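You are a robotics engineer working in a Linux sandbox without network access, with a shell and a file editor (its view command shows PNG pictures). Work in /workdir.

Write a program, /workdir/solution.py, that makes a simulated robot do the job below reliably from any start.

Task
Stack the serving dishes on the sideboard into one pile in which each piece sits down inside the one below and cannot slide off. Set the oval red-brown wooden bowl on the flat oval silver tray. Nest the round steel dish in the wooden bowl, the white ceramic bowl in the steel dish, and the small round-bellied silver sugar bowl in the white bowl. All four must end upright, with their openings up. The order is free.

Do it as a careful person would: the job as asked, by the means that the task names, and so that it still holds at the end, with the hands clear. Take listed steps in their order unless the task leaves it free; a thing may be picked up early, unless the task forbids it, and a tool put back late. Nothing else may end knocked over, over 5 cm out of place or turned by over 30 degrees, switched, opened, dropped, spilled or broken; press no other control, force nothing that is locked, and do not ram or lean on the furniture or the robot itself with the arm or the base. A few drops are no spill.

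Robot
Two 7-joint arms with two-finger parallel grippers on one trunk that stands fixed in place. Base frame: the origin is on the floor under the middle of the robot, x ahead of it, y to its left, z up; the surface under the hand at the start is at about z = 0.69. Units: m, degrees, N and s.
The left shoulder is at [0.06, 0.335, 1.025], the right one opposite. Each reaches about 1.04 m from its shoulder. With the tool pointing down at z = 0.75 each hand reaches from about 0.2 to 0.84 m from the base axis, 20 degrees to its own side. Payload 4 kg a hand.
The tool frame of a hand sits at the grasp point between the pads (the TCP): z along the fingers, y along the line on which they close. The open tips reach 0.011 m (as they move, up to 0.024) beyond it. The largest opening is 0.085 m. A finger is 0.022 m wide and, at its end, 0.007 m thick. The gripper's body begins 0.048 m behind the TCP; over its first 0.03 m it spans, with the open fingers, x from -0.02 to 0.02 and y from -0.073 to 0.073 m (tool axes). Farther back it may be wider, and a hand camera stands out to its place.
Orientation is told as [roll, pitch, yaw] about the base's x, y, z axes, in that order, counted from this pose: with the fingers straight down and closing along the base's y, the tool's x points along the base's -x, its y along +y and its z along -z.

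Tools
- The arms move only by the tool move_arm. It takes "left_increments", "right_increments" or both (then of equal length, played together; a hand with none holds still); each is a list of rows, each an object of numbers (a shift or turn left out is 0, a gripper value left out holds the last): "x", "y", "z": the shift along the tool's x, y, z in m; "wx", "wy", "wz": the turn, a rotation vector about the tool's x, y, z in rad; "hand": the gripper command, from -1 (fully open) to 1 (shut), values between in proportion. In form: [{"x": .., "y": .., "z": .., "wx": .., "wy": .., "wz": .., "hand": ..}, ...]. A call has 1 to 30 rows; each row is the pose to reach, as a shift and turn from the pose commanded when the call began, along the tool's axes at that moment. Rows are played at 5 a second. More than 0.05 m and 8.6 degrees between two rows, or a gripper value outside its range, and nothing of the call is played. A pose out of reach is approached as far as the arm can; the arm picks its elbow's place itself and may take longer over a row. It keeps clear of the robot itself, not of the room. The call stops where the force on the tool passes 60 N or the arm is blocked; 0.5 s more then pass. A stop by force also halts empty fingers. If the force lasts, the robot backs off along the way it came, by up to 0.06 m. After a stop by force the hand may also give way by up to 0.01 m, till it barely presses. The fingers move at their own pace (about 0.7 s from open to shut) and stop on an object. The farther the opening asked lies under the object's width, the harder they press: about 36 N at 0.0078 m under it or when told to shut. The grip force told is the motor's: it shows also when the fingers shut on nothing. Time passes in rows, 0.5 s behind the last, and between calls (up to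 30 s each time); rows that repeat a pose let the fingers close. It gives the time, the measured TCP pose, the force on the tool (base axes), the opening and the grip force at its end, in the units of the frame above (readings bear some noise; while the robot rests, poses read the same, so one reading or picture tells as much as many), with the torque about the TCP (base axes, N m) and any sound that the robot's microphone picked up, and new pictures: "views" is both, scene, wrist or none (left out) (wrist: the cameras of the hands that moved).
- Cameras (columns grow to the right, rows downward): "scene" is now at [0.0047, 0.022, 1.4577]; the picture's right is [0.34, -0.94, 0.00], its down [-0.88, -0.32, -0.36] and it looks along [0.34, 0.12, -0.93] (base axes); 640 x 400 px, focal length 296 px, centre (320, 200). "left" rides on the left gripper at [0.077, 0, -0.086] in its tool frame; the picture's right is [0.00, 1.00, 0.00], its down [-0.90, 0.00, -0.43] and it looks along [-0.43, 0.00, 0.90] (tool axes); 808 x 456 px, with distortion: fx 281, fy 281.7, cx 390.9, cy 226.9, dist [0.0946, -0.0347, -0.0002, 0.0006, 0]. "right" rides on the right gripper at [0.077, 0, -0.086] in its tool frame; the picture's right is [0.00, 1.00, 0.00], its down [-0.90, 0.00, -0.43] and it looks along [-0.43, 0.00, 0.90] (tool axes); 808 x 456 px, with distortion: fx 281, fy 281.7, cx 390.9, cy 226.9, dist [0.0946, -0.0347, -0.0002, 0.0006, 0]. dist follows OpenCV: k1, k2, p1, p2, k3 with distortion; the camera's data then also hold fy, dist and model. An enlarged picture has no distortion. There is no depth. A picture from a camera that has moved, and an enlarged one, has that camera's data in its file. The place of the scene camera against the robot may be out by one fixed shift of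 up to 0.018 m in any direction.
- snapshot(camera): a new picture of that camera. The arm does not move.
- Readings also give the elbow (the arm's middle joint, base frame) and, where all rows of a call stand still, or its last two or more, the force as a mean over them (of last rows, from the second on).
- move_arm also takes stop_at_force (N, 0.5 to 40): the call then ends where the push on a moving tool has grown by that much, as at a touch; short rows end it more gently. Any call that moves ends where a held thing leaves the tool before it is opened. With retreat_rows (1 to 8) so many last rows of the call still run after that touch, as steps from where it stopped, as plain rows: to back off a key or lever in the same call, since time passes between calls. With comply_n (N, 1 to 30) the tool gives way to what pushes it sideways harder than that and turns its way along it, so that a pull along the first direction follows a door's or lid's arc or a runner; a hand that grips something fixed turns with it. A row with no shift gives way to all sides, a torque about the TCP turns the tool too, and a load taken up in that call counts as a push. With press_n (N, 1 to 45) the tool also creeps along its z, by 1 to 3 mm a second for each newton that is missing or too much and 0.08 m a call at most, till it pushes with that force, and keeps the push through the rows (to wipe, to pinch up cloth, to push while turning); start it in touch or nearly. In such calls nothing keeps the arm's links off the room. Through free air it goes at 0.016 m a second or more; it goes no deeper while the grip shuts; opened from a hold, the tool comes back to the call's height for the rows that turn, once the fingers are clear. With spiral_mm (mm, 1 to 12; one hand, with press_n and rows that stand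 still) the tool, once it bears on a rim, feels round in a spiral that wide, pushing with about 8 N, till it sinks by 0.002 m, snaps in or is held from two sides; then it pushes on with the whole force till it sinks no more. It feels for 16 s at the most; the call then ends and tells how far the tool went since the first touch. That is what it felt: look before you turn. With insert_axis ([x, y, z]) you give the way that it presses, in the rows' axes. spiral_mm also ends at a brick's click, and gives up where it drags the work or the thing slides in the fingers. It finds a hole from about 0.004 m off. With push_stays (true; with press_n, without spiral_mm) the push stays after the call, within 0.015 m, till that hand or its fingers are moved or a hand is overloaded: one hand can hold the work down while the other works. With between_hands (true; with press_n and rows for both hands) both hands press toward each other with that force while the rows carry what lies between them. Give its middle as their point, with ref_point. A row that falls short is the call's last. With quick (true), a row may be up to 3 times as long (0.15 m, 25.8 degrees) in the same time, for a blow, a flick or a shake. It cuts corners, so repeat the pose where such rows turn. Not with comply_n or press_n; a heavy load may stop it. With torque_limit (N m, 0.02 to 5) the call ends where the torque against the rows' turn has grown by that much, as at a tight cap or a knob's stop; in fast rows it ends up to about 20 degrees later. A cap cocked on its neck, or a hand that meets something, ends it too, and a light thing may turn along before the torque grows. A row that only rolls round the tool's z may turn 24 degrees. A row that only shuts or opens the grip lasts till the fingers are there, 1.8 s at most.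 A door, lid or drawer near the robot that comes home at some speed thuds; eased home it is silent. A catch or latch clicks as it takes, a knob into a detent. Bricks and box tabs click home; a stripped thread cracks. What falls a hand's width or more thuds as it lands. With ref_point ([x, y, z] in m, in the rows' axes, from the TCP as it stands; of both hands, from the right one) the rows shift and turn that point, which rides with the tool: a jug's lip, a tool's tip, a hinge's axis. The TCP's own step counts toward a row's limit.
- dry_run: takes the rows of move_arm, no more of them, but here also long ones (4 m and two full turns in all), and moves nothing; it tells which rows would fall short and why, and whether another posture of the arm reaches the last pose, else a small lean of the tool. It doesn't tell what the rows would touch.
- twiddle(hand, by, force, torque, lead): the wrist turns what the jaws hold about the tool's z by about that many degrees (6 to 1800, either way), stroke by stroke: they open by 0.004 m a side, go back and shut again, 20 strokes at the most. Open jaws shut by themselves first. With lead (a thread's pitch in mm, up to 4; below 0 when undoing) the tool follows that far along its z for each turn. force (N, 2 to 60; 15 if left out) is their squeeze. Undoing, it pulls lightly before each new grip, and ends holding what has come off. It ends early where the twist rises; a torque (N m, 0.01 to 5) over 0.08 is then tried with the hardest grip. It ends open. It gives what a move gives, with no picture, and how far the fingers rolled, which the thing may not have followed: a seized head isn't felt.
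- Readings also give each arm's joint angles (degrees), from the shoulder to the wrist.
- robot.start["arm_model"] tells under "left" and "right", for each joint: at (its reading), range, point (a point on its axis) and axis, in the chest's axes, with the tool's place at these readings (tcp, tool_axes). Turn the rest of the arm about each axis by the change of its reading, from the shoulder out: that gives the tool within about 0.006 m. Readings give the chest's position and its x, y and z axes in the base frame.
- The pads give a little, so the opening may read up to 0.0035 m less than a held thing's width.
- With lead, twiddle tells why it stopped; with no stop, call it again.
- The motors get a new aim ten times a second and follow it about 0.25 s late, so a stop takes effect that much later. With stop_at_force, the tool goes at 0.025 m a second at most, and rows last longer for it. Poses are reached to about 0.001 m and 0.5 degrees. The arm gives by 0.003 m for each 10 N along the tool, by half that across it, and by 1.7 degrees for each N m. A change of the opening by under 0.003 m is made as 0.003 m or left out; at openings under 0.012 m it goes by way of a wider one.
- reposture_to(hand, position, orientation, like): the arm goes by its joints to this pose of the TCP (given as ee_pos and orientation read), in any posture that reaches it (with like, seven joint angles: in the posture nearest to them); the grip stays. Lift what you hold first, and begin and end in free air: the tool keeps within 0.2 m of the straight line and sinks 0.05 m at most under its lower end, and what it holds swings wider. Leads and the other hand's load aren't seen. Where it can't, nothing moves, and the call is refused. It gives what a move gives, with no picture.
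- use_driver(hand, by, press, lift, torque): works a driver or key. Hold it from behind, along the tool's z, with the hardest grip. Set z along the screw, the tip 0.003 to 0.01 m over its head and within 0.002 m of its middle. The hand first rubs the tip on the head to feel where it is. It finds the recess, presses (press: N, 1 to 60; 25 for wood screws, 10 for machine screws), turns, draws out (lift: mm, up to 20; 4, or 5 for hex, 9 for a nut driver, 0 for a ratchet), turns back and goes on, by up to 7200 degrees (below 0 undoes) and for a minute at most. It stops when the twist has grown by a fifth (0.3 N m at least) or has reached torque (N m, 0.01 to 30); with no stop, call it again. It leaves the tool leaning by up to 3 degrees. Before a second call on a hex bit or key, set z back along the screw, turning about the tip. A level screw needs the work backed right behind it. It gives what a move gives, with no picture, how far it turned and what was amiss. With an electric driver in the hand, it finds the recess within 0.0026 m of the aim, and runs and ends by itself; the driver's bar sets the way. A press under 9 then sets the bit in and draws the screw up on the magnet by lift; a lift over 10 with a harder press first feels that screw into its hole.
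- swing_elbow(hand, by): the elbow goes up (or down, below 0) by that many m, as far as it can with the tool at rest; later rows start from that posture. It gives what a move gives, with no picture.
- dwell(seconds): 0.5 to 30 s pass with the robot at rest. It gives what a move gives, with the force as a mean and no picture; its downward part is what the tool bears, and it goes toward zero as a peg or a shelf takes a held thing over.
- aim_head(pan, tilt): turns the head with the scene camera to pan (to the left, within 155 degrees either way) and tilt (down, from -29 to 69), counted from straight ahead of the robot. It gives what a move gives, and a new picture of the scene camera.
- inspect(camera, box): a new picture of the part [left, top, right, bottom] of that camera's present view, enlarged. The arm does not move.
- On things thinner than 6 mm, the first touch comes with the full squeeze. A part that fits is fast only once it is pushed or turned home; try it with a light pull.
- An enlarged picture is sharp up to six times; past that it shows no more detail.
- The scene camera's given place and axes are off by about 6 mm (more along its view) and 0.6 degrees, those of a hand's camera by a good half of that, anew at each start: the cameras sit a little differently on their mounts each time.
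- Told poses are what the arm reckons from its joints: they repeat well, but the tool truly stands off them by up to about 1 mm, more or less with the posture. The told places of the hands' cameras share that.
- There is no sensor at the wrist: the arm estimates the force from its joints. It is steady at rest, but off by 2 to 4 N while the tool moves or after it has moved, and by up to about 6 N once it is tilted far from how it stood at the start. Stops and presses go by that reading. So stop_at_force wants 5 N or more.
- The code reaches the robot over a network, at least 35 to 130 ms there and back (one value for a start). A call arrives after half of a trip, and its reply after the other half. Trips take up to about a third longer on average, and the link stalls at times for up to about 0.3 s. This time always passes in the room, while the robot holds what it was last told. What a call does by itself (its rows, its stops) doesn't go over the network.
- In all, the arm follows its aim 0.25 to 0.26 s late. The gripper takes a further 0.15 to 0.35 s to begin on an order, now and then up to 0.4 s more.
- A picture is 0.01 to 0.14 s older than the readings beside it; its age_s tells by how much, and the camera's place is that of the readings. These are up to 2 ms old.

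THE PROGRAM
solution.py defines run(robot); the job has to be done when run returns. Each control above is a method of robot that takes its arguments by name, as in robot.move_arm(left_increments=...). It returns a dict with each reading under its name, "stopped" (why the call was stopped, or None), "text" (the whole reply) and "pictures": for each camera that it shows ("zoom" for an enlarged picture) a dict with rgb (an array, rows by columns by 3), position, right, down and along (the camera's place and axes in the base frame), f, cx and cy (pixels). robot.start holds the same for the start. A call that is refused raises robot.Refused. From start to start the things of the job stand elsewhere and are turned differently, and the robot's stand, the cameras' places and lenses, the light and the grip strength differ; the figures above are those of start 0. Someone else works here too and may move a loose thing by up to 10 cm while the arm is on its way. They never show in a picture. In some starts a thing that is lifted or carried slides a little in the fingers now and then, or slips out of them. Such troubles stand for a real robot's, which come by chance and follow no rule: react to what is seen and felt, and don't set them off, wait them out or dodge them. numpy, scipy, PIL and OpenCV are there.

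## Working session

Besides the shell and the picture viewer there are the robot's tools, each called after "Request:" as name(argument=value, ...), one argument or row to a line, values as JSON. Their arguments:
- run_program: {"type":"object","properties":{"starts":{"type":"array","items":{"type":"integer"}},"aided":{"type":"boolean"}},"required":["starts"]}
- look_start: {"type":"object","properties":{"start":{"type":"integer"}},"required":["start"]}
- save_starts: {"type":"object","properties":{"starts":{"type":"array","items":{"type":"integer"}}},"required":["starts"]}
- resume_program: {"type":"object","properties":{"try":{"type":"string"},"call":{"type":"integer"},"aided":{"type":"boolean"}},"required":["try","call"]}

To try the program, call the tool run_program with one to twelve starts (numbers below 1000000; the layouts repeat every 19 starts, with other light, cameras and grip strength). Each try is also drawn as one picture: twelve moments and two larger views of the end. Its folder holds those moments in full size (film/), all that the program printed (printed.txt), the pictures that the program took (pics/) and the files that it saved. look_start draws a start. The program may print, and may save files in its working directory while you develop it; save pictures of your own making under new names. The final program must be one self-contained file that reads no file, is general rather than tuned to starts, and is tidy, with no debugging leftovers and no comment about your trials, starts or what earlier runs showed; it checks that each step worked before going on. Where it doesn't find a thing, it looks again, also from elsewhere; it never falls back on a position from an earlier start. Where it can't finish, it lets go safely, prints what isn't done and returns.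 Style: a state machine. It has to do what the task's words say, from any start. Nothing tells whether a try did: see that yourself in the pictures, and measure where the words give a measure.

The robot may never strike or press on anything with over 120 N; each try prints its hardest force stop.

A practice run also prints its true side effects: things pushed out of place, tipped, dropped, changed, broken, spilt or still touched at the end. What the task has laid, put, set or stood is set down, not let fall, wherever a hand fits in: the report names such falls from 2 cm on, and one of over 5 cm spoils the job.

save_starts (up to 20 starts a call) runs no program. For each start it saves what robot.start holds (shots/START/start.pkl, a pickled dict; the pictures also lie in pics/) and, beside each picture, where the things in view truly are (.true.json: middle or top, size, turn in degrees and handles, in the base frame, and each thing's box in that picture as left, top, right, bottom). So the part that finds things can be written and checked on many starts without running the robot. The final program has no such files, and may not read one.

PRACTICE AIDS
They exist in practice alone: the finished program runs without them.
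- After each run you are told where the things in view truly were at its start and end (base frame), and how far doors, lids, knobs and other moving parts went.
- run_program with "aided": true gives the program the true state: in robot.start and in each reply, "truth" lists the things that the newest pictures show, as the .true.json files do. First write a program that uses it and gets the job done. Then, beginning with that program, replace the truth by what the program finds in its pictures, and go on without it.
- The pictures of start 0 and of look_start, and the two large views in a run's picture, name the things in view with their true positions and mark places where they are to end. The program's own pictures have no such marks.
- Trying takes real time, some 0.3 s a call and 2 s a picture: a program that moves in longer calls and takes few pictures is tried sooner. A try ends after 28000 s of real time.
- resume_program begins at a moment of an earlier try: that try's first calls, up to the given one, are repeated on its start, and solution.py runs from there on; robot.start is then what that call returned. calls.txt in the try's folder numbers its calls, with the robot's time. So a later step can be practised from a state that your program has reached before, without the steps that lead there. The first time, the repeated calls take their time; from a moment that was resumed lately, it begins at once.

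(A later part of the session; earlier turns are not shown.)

Request:
run_program(
  starts=[64,65,66,67,68,69,70,71],
  aided=false,
)

```text
start 64: the program ran to its end; ended at 331 s after 159 calls; force stops 0; side effects: none; picture: runs/030_start64/film.png
truly, at the start (base frame, m): wooden bowl middle [0.314, -0.202, 0.719], turned 66.0 degrees; silver tray middle [0.331, 0.176, 0.695], turned -92.0 degrees; steel parts dish middle [0.32, -0.543, 0.711], turned 34.0 degrees; wooden bowl top [0.314, -0.202, 0.698], turned 66.0 degrees; water bowl middle [0.561, -0.543, 0.719], turned 78.0 degrees; parts dish top [0.32, -0.543, 0.704], turned 34.0 degrees; silver sugar bowl middle [0.349, 0.534, 0.729], turned -77.0 degrees; water bowl top [0.561, -0.543, 0.695], turned 78.0 degrees; top left small parts cabinet drawer middle [0.509, -0.675, 0.938], slid to 0.0 (shut 0.0, open 0.125); second left small parts cabinet drawer middle [0.509, -0.675, 0.865], slid to 0.0 (shut 0.0, open 0.125); sealed napkin carton middle [0.488, 0.085, 0.764], turned -87.0 degrees; third left small parts cabinet drawer middle [0.509, -0.675, 0.792], slid to 0.0 (shut 0.0, open 0.125); napkin stand middle [0.488, 0.09, 0.767], turned -87.0 degrees; moth sticker middle [0.265, -0.005, 0.691], its own corners [[0.26, 0.041, 0.69], [0.22, -0.017, 0.69], [0.269, -0.051, 0.69], [0.309, 0.006, 0.69]], 100% lying open; pepper shaker middle [0.502, -0.331, 0.734], turned -90.0 degrees; candle lantern middle [0.55, -0.147, 0.792], turned -86.0 degrees
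truly, at the end (base frame, m): wooden bowl middle [0.334, 0.177, 0.722], turned 91.0 degrees; silver tray middle [0.331, 0.176, 0.695], turned -92.0 degrees; steel parts dish middle [0.334, 0.174, 0.738], turned -71.0 degrees; wooden bowl top [0.334, 0.177, 0.701], turned 91.0 degrees; water bowl middle [0.333, 0.177, 0.763], turned 142.0 degrees; parts dish top [0.335, 0.174, 0.731], turned -71.0 degrees; silver sugar bowl middle [0.337, 0.169, 0.777], turned -72.0 degrees; water bowl top [0.333, 0.176, 0.739], turned 142.0 degrees; loudspeaker middle [0.499, 0.364, 0.825], turned -93.0 degrees; speaker volume knob middle [0.405, 0.399, 0.736], turned to 0.0 degrees (shut 0.0, open 270.0); pepper shaker middle [0.502, -0.331, 0.734], turned -90.0 degrees; salt shaker middle [0.514, -0.281, 0.734], turned -90.0 degrees; sealed napkin carton middle [0.488, 0.085, 0.764], turned -87.0 degrees; candle lantern middle [0.55, -0.147, 0.792], turned -86.0 degrees; pillar candle middle [0.55, -0.147, 0.751], turned -90.0 degrees
truly, parts that move: top left small parts cabinet drawer slides from 0 (shut) to 125 (open) mm: 0 at the start, 0 to 0 on the way, 0 at the end; second left small parts cabinet drawer slides from 0 (shut) to 125 (open) mm: 0 at the start, 0 to 0 on the way, 0 at the end; third left small parts cabinet drawer slides from 0 (shut) to 125 (open) mm: 0 at the start, 0 to 0 on the way, 0 at the end; top second small parts cabinet drawer slides from 0 (shut) to 125 (open) mm: 0 at the start, 0 to 0 on the way, 0 at the end; second second small parts cabinet drawer slides from 0 (shut) to 125 (open) mm: 0 at the start, 0 to 0 on the way, 0 at the end; bottom left small parts cabinet drawer slides from 0 (shut) to 125 (open) mm: 0 at the start, 0 to 0 on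 the way, 0 at the end; speaker volume knob turns from 0 (shut) to 270 (open) degrees: 0 at the start, 0 to 0 on the way, 0 at the end; top third small parts cabinet drawer slides from 0 (shut) to 125 (open) mm: 0 at the start, 0 to 0 on the way, 0 at the end
The pile is complete.

start 65: the program ran to its end; ended at 343 s after 157 calls; force stops 0; side effects: none; picture: runs/030_start65/film.png
truly, at the start (base frame, m): wooden bowl middle [0.358, -0.24, 0.719], turned 112.0 degrees; silver tray middle [0.381, 0.176, 0.695], turned -92.0 degrees; steel parts dish middle [0.35, -0.629, 0.711], turned -87.0 degrees; wooden bowl top [0.358, -0.24, 0.698], turned 112.0 degrees; water bowl middle [0.553, -0.533, 0.719], turned -179.0 degrees; parts dish top [0.35, -0.629, 0.704], turned -87.0 degrees; silver sugar bowl middle [0.383, 0.457, 0.729], turned -77.0 degrees; water bowl top [0.553, -0.533, 0.695], turned -179.0 degrees; top left small parts cabinet drawer middle [0.559, -0.674, 0.938], slid to 0.0 (shut 0.0, open 0.125); second left small parts cabinet drawer middle [0.559, -0.674, 0.865], slid to 0.0 (shut 0.0, open 0.125); top second small parts cabinet drawer middle [0.559, -0.771, 0.938], slid to 0.0 (shut 0.0, open 0.125); second second small parts cabinet drawer middle [0.559, -0.771, 0.865], slid to 0.0 (shut 0.0, open 0.125); third left small parts cabinet drawer middle [0.559, -0.674, 0.792], slid to 0.0 (shut 0.0, open 0.125); top third small parts cabinet drawer middle [0.559, -0.868, 0.938], slid to 0.0 (shut 0.0, open 0.125); third second small parts cabinet drawer middle [0.559, -0.771, 0.792], slid to 0.0 (shut 0.0, open 0.125); second third small parts cabinet drawer middle [0.559, -0.868, 0.865], slid to 0.0 (shut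 0.0, open 0.125)
truly, at the end (base frame, m): wooden bowl middle [0.38, 0.174, 0.722], turned -91.0 degrees; silver tray middle [0.381, 0.176, 0.695], turned -92.0 degrees; steel parts dish middle [0.38, 0.172, 0.738], turned -76.0 degrees; wooden bowl top [0.38, 0.174, 0.701], turned -91.0 degrees; water bowl middle [0.38, 0.172, 0.764], turned -32.0 degrees; parts dish top [0.38, 0.172, 0.731], turned -76.0 degrees; silver sugar bowl middle [0.384, 0.164, 0.778], turned -72.0 degrees; water bowl top [0.379, 0.171, 0.739], turned -32.0 degrees; loudspeaker middle [0.549, 0.364, 0.825], turned -93.0 degrees; speaker volume knob middle [0.455, 0.399, 0.736], turned to 0.0 degrees (shut 0.0, open 270.0); pepper shaker middle [0.552, -0.33, 0.734], turned -90.0 degrees; salt shaker middle [0.564, -0.281, 0.734], turned -90.0 degrees
truly, parts that move: top left small parts cabinet drawer slides from 0 (shut) to 125 (open) mm: 0 at the start, 0 to 0 on the way, 0 at the end; second left small parts cabinet drawer slides from 0 (shut) to 125 (open) mm: 0 at the start, 0 to 0 on the way, 0 at the end; top second small parts cabinet drawer slides from 0 (shut) to 125 (open) mm: 0 at the start, 0 to 0 on the way, 0 at the end; second second small parts cabinet drawer slides from 0 (shut) to 125 (open) mm: 0 at the start, 0 to 0 on the way, 0 at the end; third left small parts cabinet drawer slides from 0 (shut) to 125 (open) mm: 0 at the start, 0 to 0 on the way, 0 at the end; top third small parts cabinet drawer slides from 0 (shut) to 125 (open) mm: 0 at the start, 0 to 0 on the way, 0 at the end; third second small parts cabinet drawer slides from 0 (shut) to 125 (open) mm: 0 at the start, 0 to 0 on the way, 0 at the end; second third small parts cabinet drawer slides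 from 0 (shut) to 125 (open) mm: 0 at the start, 0 to 0 on the way, 0 at the end
The pile is complete.

start 66: the program ran to its end; ended at 387 s after 180 calls; force stops 0; side effects: none; picture: runs/030_start66/film.png
truly, at the start (base frame, m): wooden bowl middle [0.285, -0.095, 0.719], turned 87.0 degrees; silver tray middle [0.331, 0.226, 0.695], turned -92.0 degrees; steel parts dish middle [0.349, -0.398, 0.711], turned -83.0 degrees; wooden bowl top [0.285, -0.095, 0.698], turned 87.0 degrees; water bowl middle [0.544, -0.436, 0.719], turned -178.0 degrees; parts dish top [0.349, -0.398, 0.704], turned -83.0 degrees; silver sugar bowl middle [0.347, 0.59, 0.729], turned 4.0 degrees; water bowl top [0.544, -0.436, 0.695], turned -178.0 degrees; top left small parts cabinet drawer middle [0.509, -0.625, 0.938], slid to 0.0 (shut 0.0, open 0.125); pepper shaker middle [0.502, -0.281, 0.734], turned -90.0 degrees; second left small parts cabinet drawer middle [0.509, -0.625, 0.865], slid to 0.0 (shut 0.0, open 0.125); sealed napkin carton middle [0.488, 0.135, 0.764], turned -87.0 degrees; salt shaker middle [0.514, -0.231, 0.734], turned -90.0 degrees; third left small parts cabinet drawer middle [0.509, -0.625, 0.792], slid to 0.0 (shut 0.0, open 0.125); napkin stand middle [0.488, 0.14, 0.767], turned -87.0 degrees; moth sticker middle [0.265, 0.045, 0.691], its own corners [[0.26, 0.091, 0.69], [0.22, 0.033, 0.69], [0.269, -0.001, 0.69], [0.309, 0.056, 0.69]], 100% lying open
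truly, at the end (base frame, m): wooden bowl middle [0.331, 0.225, 0.722], turned -90.0 degrees; silver tray middle [0.331, 0.226, 0.695], turned -92.0 degrees; steel parts dish middle [0.331, 0.223, 0.737], turned -84.0 degrees; wooden bowl top [0.331, 0.225, 0.701], turned -90.0 degrees; water bowl middle [0.331, 0.223, 0.763], turned -44.0 degrees; parts dish top [0.331, 0.223, 0.73], turned -84.0 degrees; silver sugar bowl middle [0.336, 0.22, 0.777], turned 6.0 degrees; water bowl top [0.331, 0.224, 0.739], turned -44.0 degrees; loudspeaker middle [0.499, 0.414, 0.825], turned -93.0 degrees; speaker volume knob middle [0.405, 0.449, 0.736], turned to 0.0 degrees (shut 0.0, open 270.0); sealed napkin carton middle [0.488, 0.135, 0.764], turned -87.0 degrees; pepper shaker middle [0.502, -0.281, 0.734], turned -90.0 degrees; top left small parts cabinet drawer middle [0.509, -0.625, 0.938], slid to 0.0 (shut 0.0, open 0.125); salt shaker middle [0.514, -0.231, 0.734], turned -90.0 degrees; napkin stand middle [0.488, 0.14, 0.767], turned -87.0 degrees; second left small parts cabinet drawer middle [0.509, -0.625, 0.865], slid to 0.0 (shut 0.0, open 0.125)
truly, parts that move: top left small parts cabinet drawer slides from 0 (shut) to 125 (open) mm: 0 at the start, 0 to 0 on the way, 0 at the end; second left small parts cabinet drawer slides from 0 (shut) to 125 (open) mm: 0 at the start, 0 to 0 on the way, 0 at the end; third left small parts cabinet drawer slides from 0 (shut) to 125 (open) mm: 0 at the start, 0 to 0 on the way, 0 at the end; speaker volume knob turns from 0 (shut) to 270 (open) degrees: 0 at the start, 0 to 0 on the way, 0 at the end; top second small parts cabinet drawer slides from 0 (shut) to 125 (open) mm: 0 at the start, 0 to 0 on the way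, 0 at the end; second second small parts cabinet drawer slides from 0 (shut) to 125 (open) mm: 0 at the start, 0 to 0 on the way, 0 at the end; top third small parts cabinet drawer slides from 0 (shut) to 125 (open) mm: 0 at the start, 0 to 0 on the way, 0 at the end; third second small parts cabinet drawer slides from 0 (shut) to 125 (open) mm: 0 at the start, 0 to 0 on the way, 0 at the end
The sugar bowl isn't where it was.
The pile is complete.

start 67: the program ran to its end; ended at 339 s after 161 calls; force stops 0; side effects: none; picture: runs/030_start67/film.png
truly, at the start (base frame, m): wooden bowl middle [0.394, -0.149, 0.719], turned -98.0 degrees; silver tray middle [0.381, 0.176, 0.695], turned -92.0 degrees; steel parts dish middle [0.36, -0.565, 0.711], turned -58.0 degrees; wooden bowl top [0.394, -0.149, 0.698], turned -98.0 degrees; water bowl middle [0.611, -0.493, 0.719], turned 23.0 degrees; parts dish top [0.36, -0.565, 0.704], turned -58.0 degrees; silver sugar bowl middle [0.348, 0.423, 0.729], turned 131.0 degrees; water bowl top [0.611, -0.493, 0.695], turned 23.0 degrees; top left small parts cabinet drawer middle [0.559, -0.674, 0.938], slid to 0.0 (shut 0.0, open 0.125); second left small parts cabinet drawer middle [0.559, -0.674, 0.865], slid to 0.0 (shut 0.0, open 0.125); top second small parts cabinet drawer middle [0.559, -0.771, 0.938], slid to 0.0 (shut 0.0, open 0.125); third left small parts cabinet drawer middle [0.559, -0.674, 0.792], slid to 0.0 (shut 0.0, open 0.125); second second small parts cabinet drawer middle [0.559, -0.771, 0.865], slid to 0.0 (shut 0.0, open 0.125); third second small parts cabinet drawer middle [0.559, -0.771, 0.792], slid to 0.0 (shut 0.0, open 0.125); bottom left small parts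 cabinet drawer middle [0.559, -0.674, 0.719], slid to 0.0 (shut 0.0, open 0.125); sealed napkin carton middle [0.537, 0.085, 0.764], turned -87.0 degrees
truly, at the end (base frame, m): wooden bowl middle [0.383, 0.176, 0.722], turned -89.0 degrees; silver tray middle [0.381, 0.176, 0.695], turned -92.0 degrees; steel parts dish middle [0.383, 0.174, 0.737], turned -160.0 degrees; water bowl middle [0.382, 0.172, 0.762], turned 78.0 degrees; silver sugar bowl middle [0.377, 0.172, 0.777], turned 138.0 degrees; water bowl top [0.382, 0.173, 0.738], turned 78.0 degrees; loudspeaker middle [0.549, 0.364, 0.825], turned -93.0 degrees; speaker volume knob middle [0.455, 0.399, 0.736], turned to 0.0 degrees (shut 0.0, open 270.0); pepper shaker middle [0.552, -0.33, 0.734], turned -90.0 degrees; salt shaker middle [0.564, -0.281, 0.734], turned -90.0 degrees
truly, parts that move: top left small parts cabinet drawer slides from 0 (shut) to 125 (open) mm: 0 at the start, 0 to 0 on the way, 0 at the end; second left small parts cabinet drawer slides from 0 (shut) to 125 (open) mm: 0 at the start, 0 to 0 on the way, 0 at the end; top second small parts cabinet drawer slides from 0 (shut) to 125 (open) mm: 0 at the start, 0 to 0 on the way, 0 at the end; third left small parts cabinet drawer slides from 0 (shut) to 125 (open) mm: 0 at the start, 0 to 0 on the way, 0 at the end; second second small parts cabinet drawer slides from 0 (shut) to 125 (open) mm: 0 at the start, 0 to 0 on the way, 0 at the end; third second small parts cabinet drawer slides from 0 (shut) to 125 (open) mm: 0 at the start, 0 to 0 on the way, 0 at the end; bottom left small parts cabinet drawer slides from 0 (shut) to 125 (open) mm: 0 at the start, 0 to 0 on the way, 0 at the end; speaker volume knob turns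 from 0 (shut) to 270 (open) degrees: 0 at the start, 0 to 0 on the way, 0 at the end
The pile is complete.

start 68: the program ran to its end; ended at 348 s after 157 calls; force stops 0; side effects: none; picture: runs/030_start68/film.png
truly, at the start (base frame, m): wooden bowl middle [0.371, -0.197, 0.719], turned 0.0 degrees; silver tray middle [0.326, 0.238, 0.695], turned -89.0 degrees; steel parts dish middle [0.317, -0.465, 0.711], turned -89.0 degrees; wooden bowl top [0.371, -0.197, 0.698], turned 0.0 degrees; water bowl middle [0.596, -0.544, 0.719], turned 50.0 degrees; parts dish top [0.317, -0.465, 0.704], turned -89.0 degrees; silver sugar bowl middle [0.32, 0.446, 0.729], turned 174.0 degrees; water bowl top [0.596, -0.544, 0.695], turned 50.0 degrees; top left small parts cabinet drawer middle [0.559, -0.674, 0.938], slid to 0.0 (shut 0.0, open 0.125); second left small parts cabinet drawer middle [0.559, -0.674, 0.865], slid to 0.0 (shut 0.0, open 0.125); top second small parts cabinet drawer middle [0.559, -0.771, 0.938], slid to 0.0 (shut 0.0, open 0.125); sealed napkin carton middle [0.537, 0.085, 0.764], turned -87.0 degrees; moth sticker middle [0.315, -0.005, 0.691], its own corners [[0.31, 0.041, 0.69], [0.27, -0.017, 0.69], [0.319, -0.051, 0.69], [0.359, 0.006, 0.69]], 100% lying open; second second small parts cabinet drawer middle [0.559, -0.771, 0.865], slid to 0.0 (shut 0.0, open 0.125); third left small parts cabinet drawer middle [0.559, -0.674, 0.792], slid to 0.0 (shut 0.0, open 0.125); napkin stand middle [0.538, 0.09, 0.767], turned -87.0 degrees
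truly, at the end (base frame, m): wooden bowl middle [0.326, 0.239, 0.722], turned 92.0 degrees; silver tray middle [0.326, 0.238, 0.695], turned -89.0 degrees; steel parts dish middle [0.327, 0.238, 0.737], turned -95.0 degrees; wooden bowl top [0.326, 0.239, 0.701], turned 92.0 degrees; water bowl middle [0.326, 0.239, 0.763], turned -154.0 degrees; parts dish top [0.327, 0.237, 0.73], turned -95.0 degrees; silver sugar bowl middle [0.321, 0.236, 0.777], turned -176.0 degrees; water bowl top [0.326, 0.239, 0.738], turned -154.0 degrees; loudspeaker middle [0.549, 0.364, 0.825], turned -93.0 degrees; speaker volume knob middle [0.455, 0.399, 0.736], turned to 0.0 degrees (shut 0.0, open 270.0); pepper shaker middle [0.552, -0.33, 0.734], turned -90.0 degrees; salt shaker middle [0.564, -0.281, 0.734], turned -90.0 degrees
truly, parts that move: top left small parts cabinet drawer slides from 0 (shut) to 125 (open) mm: 0 at the start, 0 to 0 on the way, 0 at the end; second left small parts cabinet drawer slides from 0 (shut) to 125 (open) mm: 0 at the start, 0 to 0 on the way, 0 at the end; top second small parts cabinet drawer slides from 0 (shut) to 125 (open) mm: 0 at the start, 0 to 0 on the way, 0 at the end; second second small parts cabinet drawer slides from 0 (shut) to 125 (open) mm: 0 at the start, 0 to 0 on the way, 0 at the end; third left small parts cabinet drawer slides from 0 (shut) to 125 (open) mm: 0 at the start, 0 to 0 on the way, 0 at the end; top third small parts cabinet drawer slides from 0 (shut) to 125 (open) mm: 0 at the start, 0 to 0 on the way, 0 at the end; third second small parts cabinet drawer slides from 0 (shut) to 125 (open) mm: 0 at the start, 0 to 0 on the way, 0 at the end; speaker volume knob turns from 0 (shut) to 270 (open) degrees: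 0 at the start, 0 to 0 on the way, 0 at the end
The pile is complete.

start 69: the program ran to its end; ended at 410 s after 189 calls; force stops 1, the hardest at 72 N; side effects: none; picture: runs/030_start69/film.png
truly, at the start (base frame, m): wooden bowl middle [0.355, -0.168, 0.719], turned 68.0 degrees; silver tray middle [0.322, 0.167, 0.696], turned 85.0 degrees; steel parts dish middle [0.361, -0.528, 0.711], turned -3.0 degrees; wooden bowl top [0.355, -0.168, 0.698], turned 68.0 degrees; water bowl middle [0.607, -0.462, 0.719], turned -79.0 degrees; parts dish top [0.361, -0.528, 0.704], turned -3.0 degrees; silver sugar bowl middle [0.339, 0.494, 0.729], turned -67.0 degrees; water bowl top [0.607, -0.462, 0.695], turned -79.0 degrees; top left small parts cabinet drawer middle [0.559, -0.624, 0.938], slid to 0.0 (shut 0.0, open 0.125); second left small parts cabinet drawer middle [0.559, -0.624, 0.865], slid to 0.0 (shut 0.0, open 0.125); top second small parts cabinet drawer middle [0.559, -0.721, 0.938], slid to 0.0 (shut 0.0, open 0.125); second second small parts cabinet drawer middle [0.559, -0.721, 0.865], slid to 0.0 (shut 0.0, open 0.125); third left small parts cabinet drawer middle [0.559, -0.624, 0.792], slid to 0.0 (shut 0.0, open 0.125); top third small parts cabinet drawer middle [0.559, -0.818, 0.938], slid to 0.0 (shut 0.0, open 0.125); sealed napkin carton middle [0.537, 0.135, 0.764], turned -87.0 degrees; moth sticker middle [0.315, 0.045, 0.69], its own corners [[0.31, 0.091, 0.69], [0.27, 0.033, 0.69], [0.319, -0.001, 0.69], [0.359, 0.056, 0.69]], 100% lying open
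truly, at the end (base frame, m): wooden bowl middle [0.322, 0.164, 0.722], turned 84.0 degrees; silver tray middle [0.322, 0.167, 0.695], turned 85.0 degrees; steel parts dish middle [0.323, 0.164, 0.737], turned -98.0 degrees; wooden bowl top [0.322, 0.164, 0.701], turned 84.0 degrees; water bowl middle [0.322, 0.163, 0.762], turned -26.0 degrees; parts dish top [0.323, 0.164, 0.73], turned -98.0 degrees; silver sugar bowl middle [0.325, 0.157, 0.776], turned -66.0 degrees; water bowl top [0.322, 0.163, 0.737], turned -26.0 degrees; loudspeaker middle [0.549, 0.414, 0.825], turned -93.0 degrees; speaker volume knob middle [0.455, 0.449, 0.736], turned to 0.0 degrees (shut 0.0, open 270.0); sealed napkin carton middle [0.537, 0.135, 0.764], turned -87.0 degrees; pepper shaker middle [0.552, -0.28, 0.734], turned -90.0 degrees; top left small parts cabinet drawer middle [0.559, -0.624, 0.938], slid to 0.0 (shut 0.0, open 0.125); salt shaker middle [0.564, -0.231, 0.734], turned -90.0 degrees
truly, parts that move: top left small parts cabinet drawer slides from 0 (shut) to 125 (open) mm: 0 at the start, 0 to 0 on the way, 0 at the end; second left small parts cabinet drawer slides from 0 (shut) to 125 (open) mm: 0 at the start, 0 to 0 on the way, 0 at the end; top second small parts cabinet drawer slides from 0 (shut) to 125 (open) mm: 0 at the start, 0 to 0 on the way, 0 at the end; second second small parts cabinet drawer slides from 0 (shut) to 125 (open) mm: 0 at the start, 0 to 0 on the way, 0 at the end; third left small parts cabinet drawer slides from 0 (shut) to 125 (open) mm: 0 at the start, 0 to 0 on the way, 0 at the end; top third small parts cabinet drawer slides from 0 (shut) to 125 (open) mm: 0 at the start, 0 to 0 on the way, 0 at the end; third second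 small parts cabinet drawer slides from 0 (shut) to 125 (open) mm: 0 at the start, 0 to 0 on the way, 0 at the end; speaker volume knob turns from 0 (shut) to 270 (open) degrees: 0 at the start, 0 to 0 on the way, 0 at the end
The hand didn't get to the white bowl.
The fingers met something at the white bowl.
The pile is complete.

start 70: the program ran to its end; ended at 336 s after 157 calls; force stops 0; side effects: none; picture: runs/030_start70/film.png
truly, at the start (base frame, m): wooden bowl middle [0.394, -0.199, 0.719], turned -98.0 degrees; silver tray middle [0.381, 0.126, 0.695], turned -92.0 degrees; steel parts dish middle [0.37, -0.47, 0.711], turned -90.0 degrees; wooden bowl top [0.394, -0.199, 0.698], turned -98.0 degrees; water bowl middle [0.544, -0.536, 0.719], turned -86.0 degrees; parts dish top [0.37, -0.47, 0.704], turned -90.0 degrees; silver sugar bowl middle [0.382, 0.464, 0.729], turned 177.0 degrees; water bowl top [0.544, -0.536, 0.695], turned -86.0 degrees; top left small parts cabinet drawer middle [0.559, -0.725, 0.938], slid to 0.0 (shut 0.0, open 0.125); sealed napkin carton middle [0.537, 0.035, 0.764], turned -87.0 degrees; second left small parts cabinet drawer middle [0.559, -0.725, 0.865], slid to 0.0 (shut 0.0, open 0.125); moth sticker middle [0.315, -0.055, 0.691], its own corners [[0.31, -0.009, 0.69], [0.27, -0.067, 0.69], [0.319, -0.101, 0.69], [0.359, -0.044, 0.69]], 100% lying open; napkin stand middle [0.538, 0.04, 0.767], turned -87.0 degrees; top second small parts cabinet drawer middle [0.559, -0.822, 0.938], slid to 0.0 (shut 0.0, open 0.125); third left small parts cabinet drawer middle [0.559, -0.725, 0.792], slid to 0.0 (shut 0.0, open 0.125); second second small parts cabinet drawer middle [0.559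, -0.822, 0.865], slid to 0.0 (shut 0.0, open 0.125)
truly, at the end (base frame, m): wooden bowl middle [0.382, 0.126, 0.722], turned -94.0 degrees; silver tray middle [0.381, 0.126, 0.695], turned -92.0 degrees; steel parts dish middle [0.382, 0.127, 0.737], turned -94.0 degrees; wooden bowl top [0.382, 0.126, 0.701], turned -94.0 degrees; water bowl middle [0.382, 0.126, 0.759], turned -43.0 degrees; parts dish top [0.382, 0.127, 0.73], turned -94.0 degrees; silver sugar bowl middle [0.371, 0.127, 0.773], turned 176.0 degrees; water bowl top [0.382, 0.127, 0.735], turned -43.0 degrees; loudspeaker middle [0.549, 0.314, 0.825], turned -93.0 degrees; speaker volume knob middle [0.455, 0.349, 0.736], turned to 0.0 degrees (shut 0.0, open 270.0); pepper shaker middle [0.552, -0.381, 0.734], turned -90.0 degrees; salt shaker middle [0.564, -0.331, 0.734], turned -90.0 degrees
truly, parts that move: top left small parts cabinet drawer slides from 0 (shut) to 125 (open) mm: 0 at the start, 0 to 0 on the way, 0 at the end; second left small parts cabinet drawer slides from 0 (shut) to 125 (open) mm: 0 at the start, 0 to 0 on the way, 0 at the end; top second small parts cabinet drawer slides from 0 (shut) to 125 (open) mm: 0 at the start, 0 to 0 on the way, 0 at the end; third left small parts cabinet drawer slides from 0 (shut) to 125 (open) mm: 0 at the start, 0 to 0 on the way, 0 at the end; second second small parts cabinet drawer slides from 0 (shut) to 125 (open) mm: 0 at the start, 0 to 0 on the way, 0 at the end; speaker volume knob turns from 0 (shut) to 270 (open) degrees: 0 at the start, 0 to 0 on the way, 0 at the end; top sideboard drawer slides from 0 (shut) to 300 (open) mm: 0 at the start, 0 to 0 on the way, 0 at the end; window end sideboard door turns from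 0 (shut) to 100 (open) degrees: 0 at the start, 0 to 0 on the way, 0 at the end
The pile is complete.

start 71: the program ran to its end; ended at 367 s after 174 calls; force stops 0; side effects: none; picture: runs/030_start71/film.png
truly, at the start (base frame, m): wooden bowl middle [0.335, -0.174, 0.719], turned -86.0 degrees; silver tray middle [0.381, 0.176, 0.695], turned -92.0 degrees; steel parts dish middle [0.339, -0.466, 0.711], turned 66.0 degrees; wooden bowl top [0.335, -0.174, 0.698], turned -86.0 degrees; water bowl middle [0.529, -0.48, 0.719], turned -87.0 degrees; parts dish top [0.339, -0.466, 0.704], turned 66.0 degrees; silver sugar bowl middle [0.363, 0.427, 0.729], turned 43.0 degrees; water bowl top [0.529, -0.48, 0.695], turned -87.0 degrees; top left small parts cabinet drawer middle [0.559, -0.675, 0.938], slid to 0.0 (shut 0.0, open 0.125); second left small parts cabinet drawer middle [0.559, -0.675, 0.865], slid to 0.0 (shut 0.0, open 0.125); top second small parts cabinet drawer middle [0.559, -0.772, 0.938], slid to 0.0 (shut 0.0, open 0.125); third left small parts cabinet drawer middle [0.559, -0.675, 0.792], slid to 0.0 (shut 0.0, open 0.125); second second small parts cabinet drawer middle [0.559, -0.772, 0.865], slid to 0.0 (shut 0.0, open 0.125); sealed napkin carton middle [0.538, 0.085, 0.764], turned -87.0 degrees; third second small parts cabinet drawer middle [0.559, -0.772, 0.792], slid to 0.0 (shut 0.0, open 0.125); moth sticker middle [0.315, -0.005, 0.691], its own corners [[0.31, 0.041, 0.69], [0.27, -0.017, 0.69], [0.319, -0.051, 0.69], [0.359, 0.006, 0.69]], 100% lying open
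truly, at the end (base frame, m): wooden bowl middle [0.383, 0.176, 0.722], turned -92.0 degrees; silver tray middle [0.381, 0.176, 0.695], turned -92.0 degrees; steel parts dish middle [0.384, 0.177, 0.738], turned 71.0 degrees; wooden bowl top [0.383, 0.176, 0.701], turned -92.0 degrees; water bowl middle [0.383, 0.178, 0.765], turned -120.0 degrees; parts dish top [0.384, 0.177, 0.731], turned 71.0 degrees; silver sugar bowl middle [0.386, 0.181, 0.779], turned 48.0 degrees; water bowl top [0.383, 0.177, 0.74], turned -120.0 degrees; loudspeaker middle [0.549, 0.364, 0.825], turned -93.0 degrees; speaker volume knob middle [0.455, 0.399, 0.736], turned to 0.0 degrees (shut 0.0, open 270.0); pepper shaker middle [0.552, -0.331, 0.734], turned -90.0 degrees; salt shaker middle [0.564, -0.281, 0.734], turned -90.0 degrees
truly, parts that move: top left small parts cabinet drawer slides from 0 (shut) to 125 (open) mm: 0 at the start, 0 to 0 on the way, 0 at the end; second left small parts cabinet drawer slides from 0 (shut) to 125 (open) mm: 0 at the start, 0 to 0 on the way, 0 at the end; top second small parts cabinet drawer slides from 0 (shut) to 125 (open) mm: 0 at the start, 0 to 0 on the way, 0 at the end; third left small parts cabinet drawer slides from 0 (shut) to 125 (open) mm: 0 at the start, 0 to 0 on the way, 0 at the end; second second small parts cabinet drawer slides from 0 (shut) to 125 (open) mm: 0 at the start, 0 to 0 on the way, 0 at the end; third second small parts cabinet drawer slides from 0 (shut) to 125 (open) mm: 0 at the start, 0 to 0 on the way, 0 at the end; bottom left small parts cabinet drawer slides from 0 (shut) to 125 (open) mm: 0 at the start, 0 to 0 on the way, 0 at the end; speaker volume knob turns from 0 (shut) to 270 (open) degrees: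 0 at the start, 0 to 0 on the way, 0 at the end
The white bowl isn't where it was.
The pile is complete.
```

```bash
cd /workdir && cat runs/030_start69/trace.txt | cut -c1-260; cat dev/calls.py; ls runs/030_start69 runs/030_start69/pics | head -80
```

```text
 24  61s SWEEP  sugar 1.68/4.6 1.68/4.6 0.39/6.9 [0.334 0.504 0.767] t0 | white 1.56/4.1 0.73/4.6 0.50/4.2 [0.608 -0.464 0.749] t0 | steel 1.61/4.6 0.68/2.3 0.69/4.3 [0.362 -0.529 0.732] t0 | wood 1.35/6.2 0.63/6.4 0.50/2.9 [0.357 -0.169 0.748] t0 | tray 1.41/
 28  96s CHOOSE right wood->tray side 158->174 yaw -112->-96
 33 106s REACH  1.50/0.8 [0.356 -0.169 0.748] t0 | 1.47/0.6 [0.358 -0.167 0.748] t0
 35 110s GRIP   w0.0048 Fz-4
 38 114s CARRY  HELD 1.46/1.1 [0.358 -0.170 0.777] t1 lean-19 pitch-1 deep26 | tray 1.61/1.0 [0.323 0.166 0.701] t0
 41 118s CARRY  HELD 1.33,1.35,1.25,1.20/1.1 [0.356 -0.026 0.776] t1 lean-19 pitch1 deep26 | tray 1.35/1.3 [0.323 0.167 0.701] t0
 43 118s CARRY  HELD 1.40,1.36,1.35,1.30/1.2 [0.322 0.171 0.778] t2 lean-18 pitch-0 deep26 | tray 1.49/0.6 [0.324 0.167 0.701] t0
 44 122s LOWER  w0.0048 Fz3
 57 148s SURVEY sugar 1.82/2.0 [0.335 0.504 0.767] t0 | white 1.29/1.2 [0.608 -0.463 0.749] t0 | steel 1.52/1.5 [0.362 -0.528 0.732] t0 | wood 1.27/3.7 [0.324 0.164 0.751] t0 | tray c1.20 c1.20 [0.323 0.166 0.701] t0
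 60 156s CHOOSE right steel->wood side 15->-83 yaw -75->-173
 65 166s REACH  1.64/0.9 [0.360 -0.530 0.732] t0 | 1.46/0.8 [0.360 -0.530 0.732] t0
 67 169s GRIP   w0.0041 Fz-3
 70 174s CARRY  HELD 1.21/1.1 [0.363 -0.529 0.755] t2 lean-21 pitch1 deep22 | wood c0.34 1.35/1.0 [0.324 0.163 0.751] t0
 73 178s CARRY  HELD 1.44,1.45,1.44,1.12/1.5 [0.341 -0.162 0.755] t1 lean-21 pitch0 deep23 | wood c0.31 1.34/1.0 [0.324 0.162 0.751] t0
 76 182s CARRY  HELD 1.39,1.40,1.39,1.14/1.5 [0.332 -0.037 0.812] t1 lean-21 pitch-0 deep22 | wood 1.40/1.3 [0.322 0.167 0.751] t0
 78 182s CARRY  HELD 1.42,1.43,1.42,1.33/1.5 [0.328 0.165 0.811] t1 lean-21 pitch0 deep22 | wood 1.12/0.9 [0.324 0.164 0.751] t0
 79 188s LOWER  w0.0041 Fz-1
 92 212s SURVEY sugar 1.52/2.8 [0.334 0.504 0.767] t0 | white 1.26/1.2 [0.608 -0.462 0.749] t0 | steel 1.46/3.8 [0.323 0.163 0.759] t0 | wood c0.92 c0.92 [0.324 0.164 0.751] t0 | tray c1.02 c1.03 [0.323 0.166 0.701] t0
 95 221s CHOOSE right white->steel side -150->-98 yaw -60->-8
 97 227s REACH  !!@97  row 19 (right hand): the force on the tool passed its limit at 7 | >>> The hand didn't get to the white bowl.
105 244s SURVEY sugar 1.76/1.0 [0.334 0.504 0.767] t0 | white 1.77/0.6 [0.607 -0.462 0.749] t0 | steel 1.44/1.9 [0.322 0.164 0.759] t0 | wood c0.89 c0.85 [0.324 0.164 0.751] t0 | tray c1.16 c1.03 [0.323 0.166 0.701] t0
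108 252s CHOOSE right white->steel side 90->-83 yaw 0->-173
112 263s REACH  1.53/0.9 [0.607 -0.462 0.749] t0 | !!@112  row 13 (right hand): the force on the tool changed by as much as | >>> The fingers met something at the white bowl.
123 286s SURVEY sugar 1.84/2.0 [0.334 0.504 0.767] t0 | white 1.52/2.7 [0.554 -0.456 0.749] t0 | steel 1.50/2.9 [0.323 0.164 0.759] t0 | wood c0.88 c0.89 [0.324 0.164 0.751] t0 | tray c1.14 c1.16 [0.323 0.166 0.701] t0
126 295s CHOOSE right white->steel side -150->-98 yaw -60->-8
131 305s REACH  1.60/0.9 [0.553 -0.454 0.749] t0 | 1.39/0.8 [0.553 -0.455 0.749] t0
133 308s GRIP   w0.0052 Fz-2
136 313s CARRY  HELD 1.42/1.2 [0.555 -0.459 0.775] t1 lean-13 pitch-1 deep26 | steel 1.65/1.0 [0.323 0.164 0.759] t0
139 317s CARRY  HELD 1.72,1.73,1.70,1.21/1.4 [0.431 -0.233 0.772] t1 lean-13 pitch-0 deep27 | steel 1.64/1.0 [0.323 0.164 0.759] t0
142 322s CARRY  HELD 1.58,1.60,1.57,1.17/1.4 [0.410 -0.038 0.828] t0 lean-13 pitch-0 deep26 | steel 1.54/1.1 [0.323 0.164 0.759] t0
144 322s CARRY  HELD 1.63,1.64,1.63,1.14/1.4 [0.324 0.165 0.835] t0 lean-14 pitch0 deep27 | steel 1.40/0.8 [0.323 0.164 0.759] t0
145 326s LOWER  !!@145  row 16 (right hand): the force on the tool changed by as much as | w0.0052 Fz-0
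158 353s SURVEY sugar 1.57/2.8 [0.334 0.506 0.767] t0 | white 1.54/3.7 [0.321 0.161 0.790] t0 | steel  [0.321 0.161 0.759] t0 | wood c0.82 c0.82 [0.324 0.164 0.751] t0 | tray c1.09 c1.08 [0.323 0.166 0.701] t0
161 361s CHOOSE left sugar->white side 174->172 yaw 84->82
166 370s REACH  1.88/0.9 [0.334 0.504 0.767] t0 | 1.37/0.8 [0.335 0.502 0.767] t0
168 374s GRIP   w0.0099 Fz-2
171 378s CARRY  HELD 0.91/1.1 [0.334 0.506 0.790] t3 lean13 pitch-0 deep21 | white 1.65/1.0 [0.321 0.161 0.790] t0
174 382s CARRY  HELD 0.91,0.91,0.87,0.77/1.1 [0.333 0.347 0.867] t1 lean15 pitch-0 deep21 | white 1.58/1.1 [0.321 0.161 0.790] t0
176 382s CARRY  HELD 1.06,0.95,0.95,0.92/1.1 [0.317 0.165 0.887] t1 lean16 pitch0 deep23 | white 1.61/1.4 [0.322 0.160 0.790] t0
177 388s LOWER  !!@177  row 25 (left hand): the force on the tool changed by as much as  | w0.0099 Fz1
189 410s SURVEY sugar 1.81/3.9 [0.322 0.165 0.814] t0 | white c1.11 c1.12 [0.321 0.161 0.790] t0 | steel  [0.321 0.161 0.759] t0 | wood c0.76 c0.76 [0.324 0.164 0.751] t0 | tray c1.00 c0.99 [0.323 0.166 0.701] t0
189 410s CHOOSE >>> The pile is complete.
import pickle,sys,numpy as np
log=pickle.load(open(f'/workdir/runs/{sys.argv[1]}/log.pkl','rb')); a,b=int(sys.argv[2]),int(sys.argv[3]); name=sys.argv[4] if len(sys.argv)>4 else None
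for i in range(a,min(b+1,len(log))):
    n,kw,rep=log[i]; h=next((k.split('_')[0] for k in kw if k.endswith('increments')),None)
    s=f'{i} {n} {h or kw.get("camera") or ""}'
    if n=='move_arm': s+=' %d rows t%.1f pos%s ori%s F%s w%.4f gf%s %s'%(len(kw[h+'_increments']),rep['t'],np.round(rep[h+'_ee_pos'],3).tolist(),np.round(rep[h+'_orientation']).tolist(),rep[h+'_wrist_force'],rep[h+'_grip_width'],rep[h+'_grip_force'],(rep['stopped'] or '')[:60])+(' SOUND '+str(rep['sound']) if rep.get('sound') else '')
    for t in rep.get('truth') or []:
        if name and t['name']==name and 'centre' in t: s+=' | %s yaw %s tilt %s'%(t['centre'],t.get('yaw'),t.get('tilt'))
    print(s)
runs/030_start69:
calls.txt
film
film.png
log.pkl
pics
printed.txt
solution.py
trace.txt

runs/030_start69/pics:
000_left.json
000_left.png
000_right.json
000_right.png
000_scene.json
000_scene.png
008_left.json
008_left.png
011_left.json
011_left.png
013_left.json
013_left.png
016_left.json
016_left.png
018_left.json
018_left.png
021_right.json
021_right.png
023_right.json
023_right.png
026_right.json
026_right.png
028_right.json
028_right.png
031_right.json
031_right.png
041_right.json
041_right.png
043_right.json
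043_right.png
047_right.json
047_right.png
048_left.json
048_left.png
050_right.json
050_right.png
051_left.json
051_left.png
054_right.json
054_right.png
055_left.json
055_left.png
062_right.json
062_right.png
063_left.json
063_left.png
072_left.json
072_left.png
073_right.json
073_right.png
081_right.json
081_right.png
083_right.json
083_right.png
086_right.json
086_right.png
087_left.json
087_left.png
090_right.json
090_right.png
091_left.json
091_left.png
093_right.json
093_right.png
094_left.json
094_left.png
096_right.json
096_right.png
097_left.json
```

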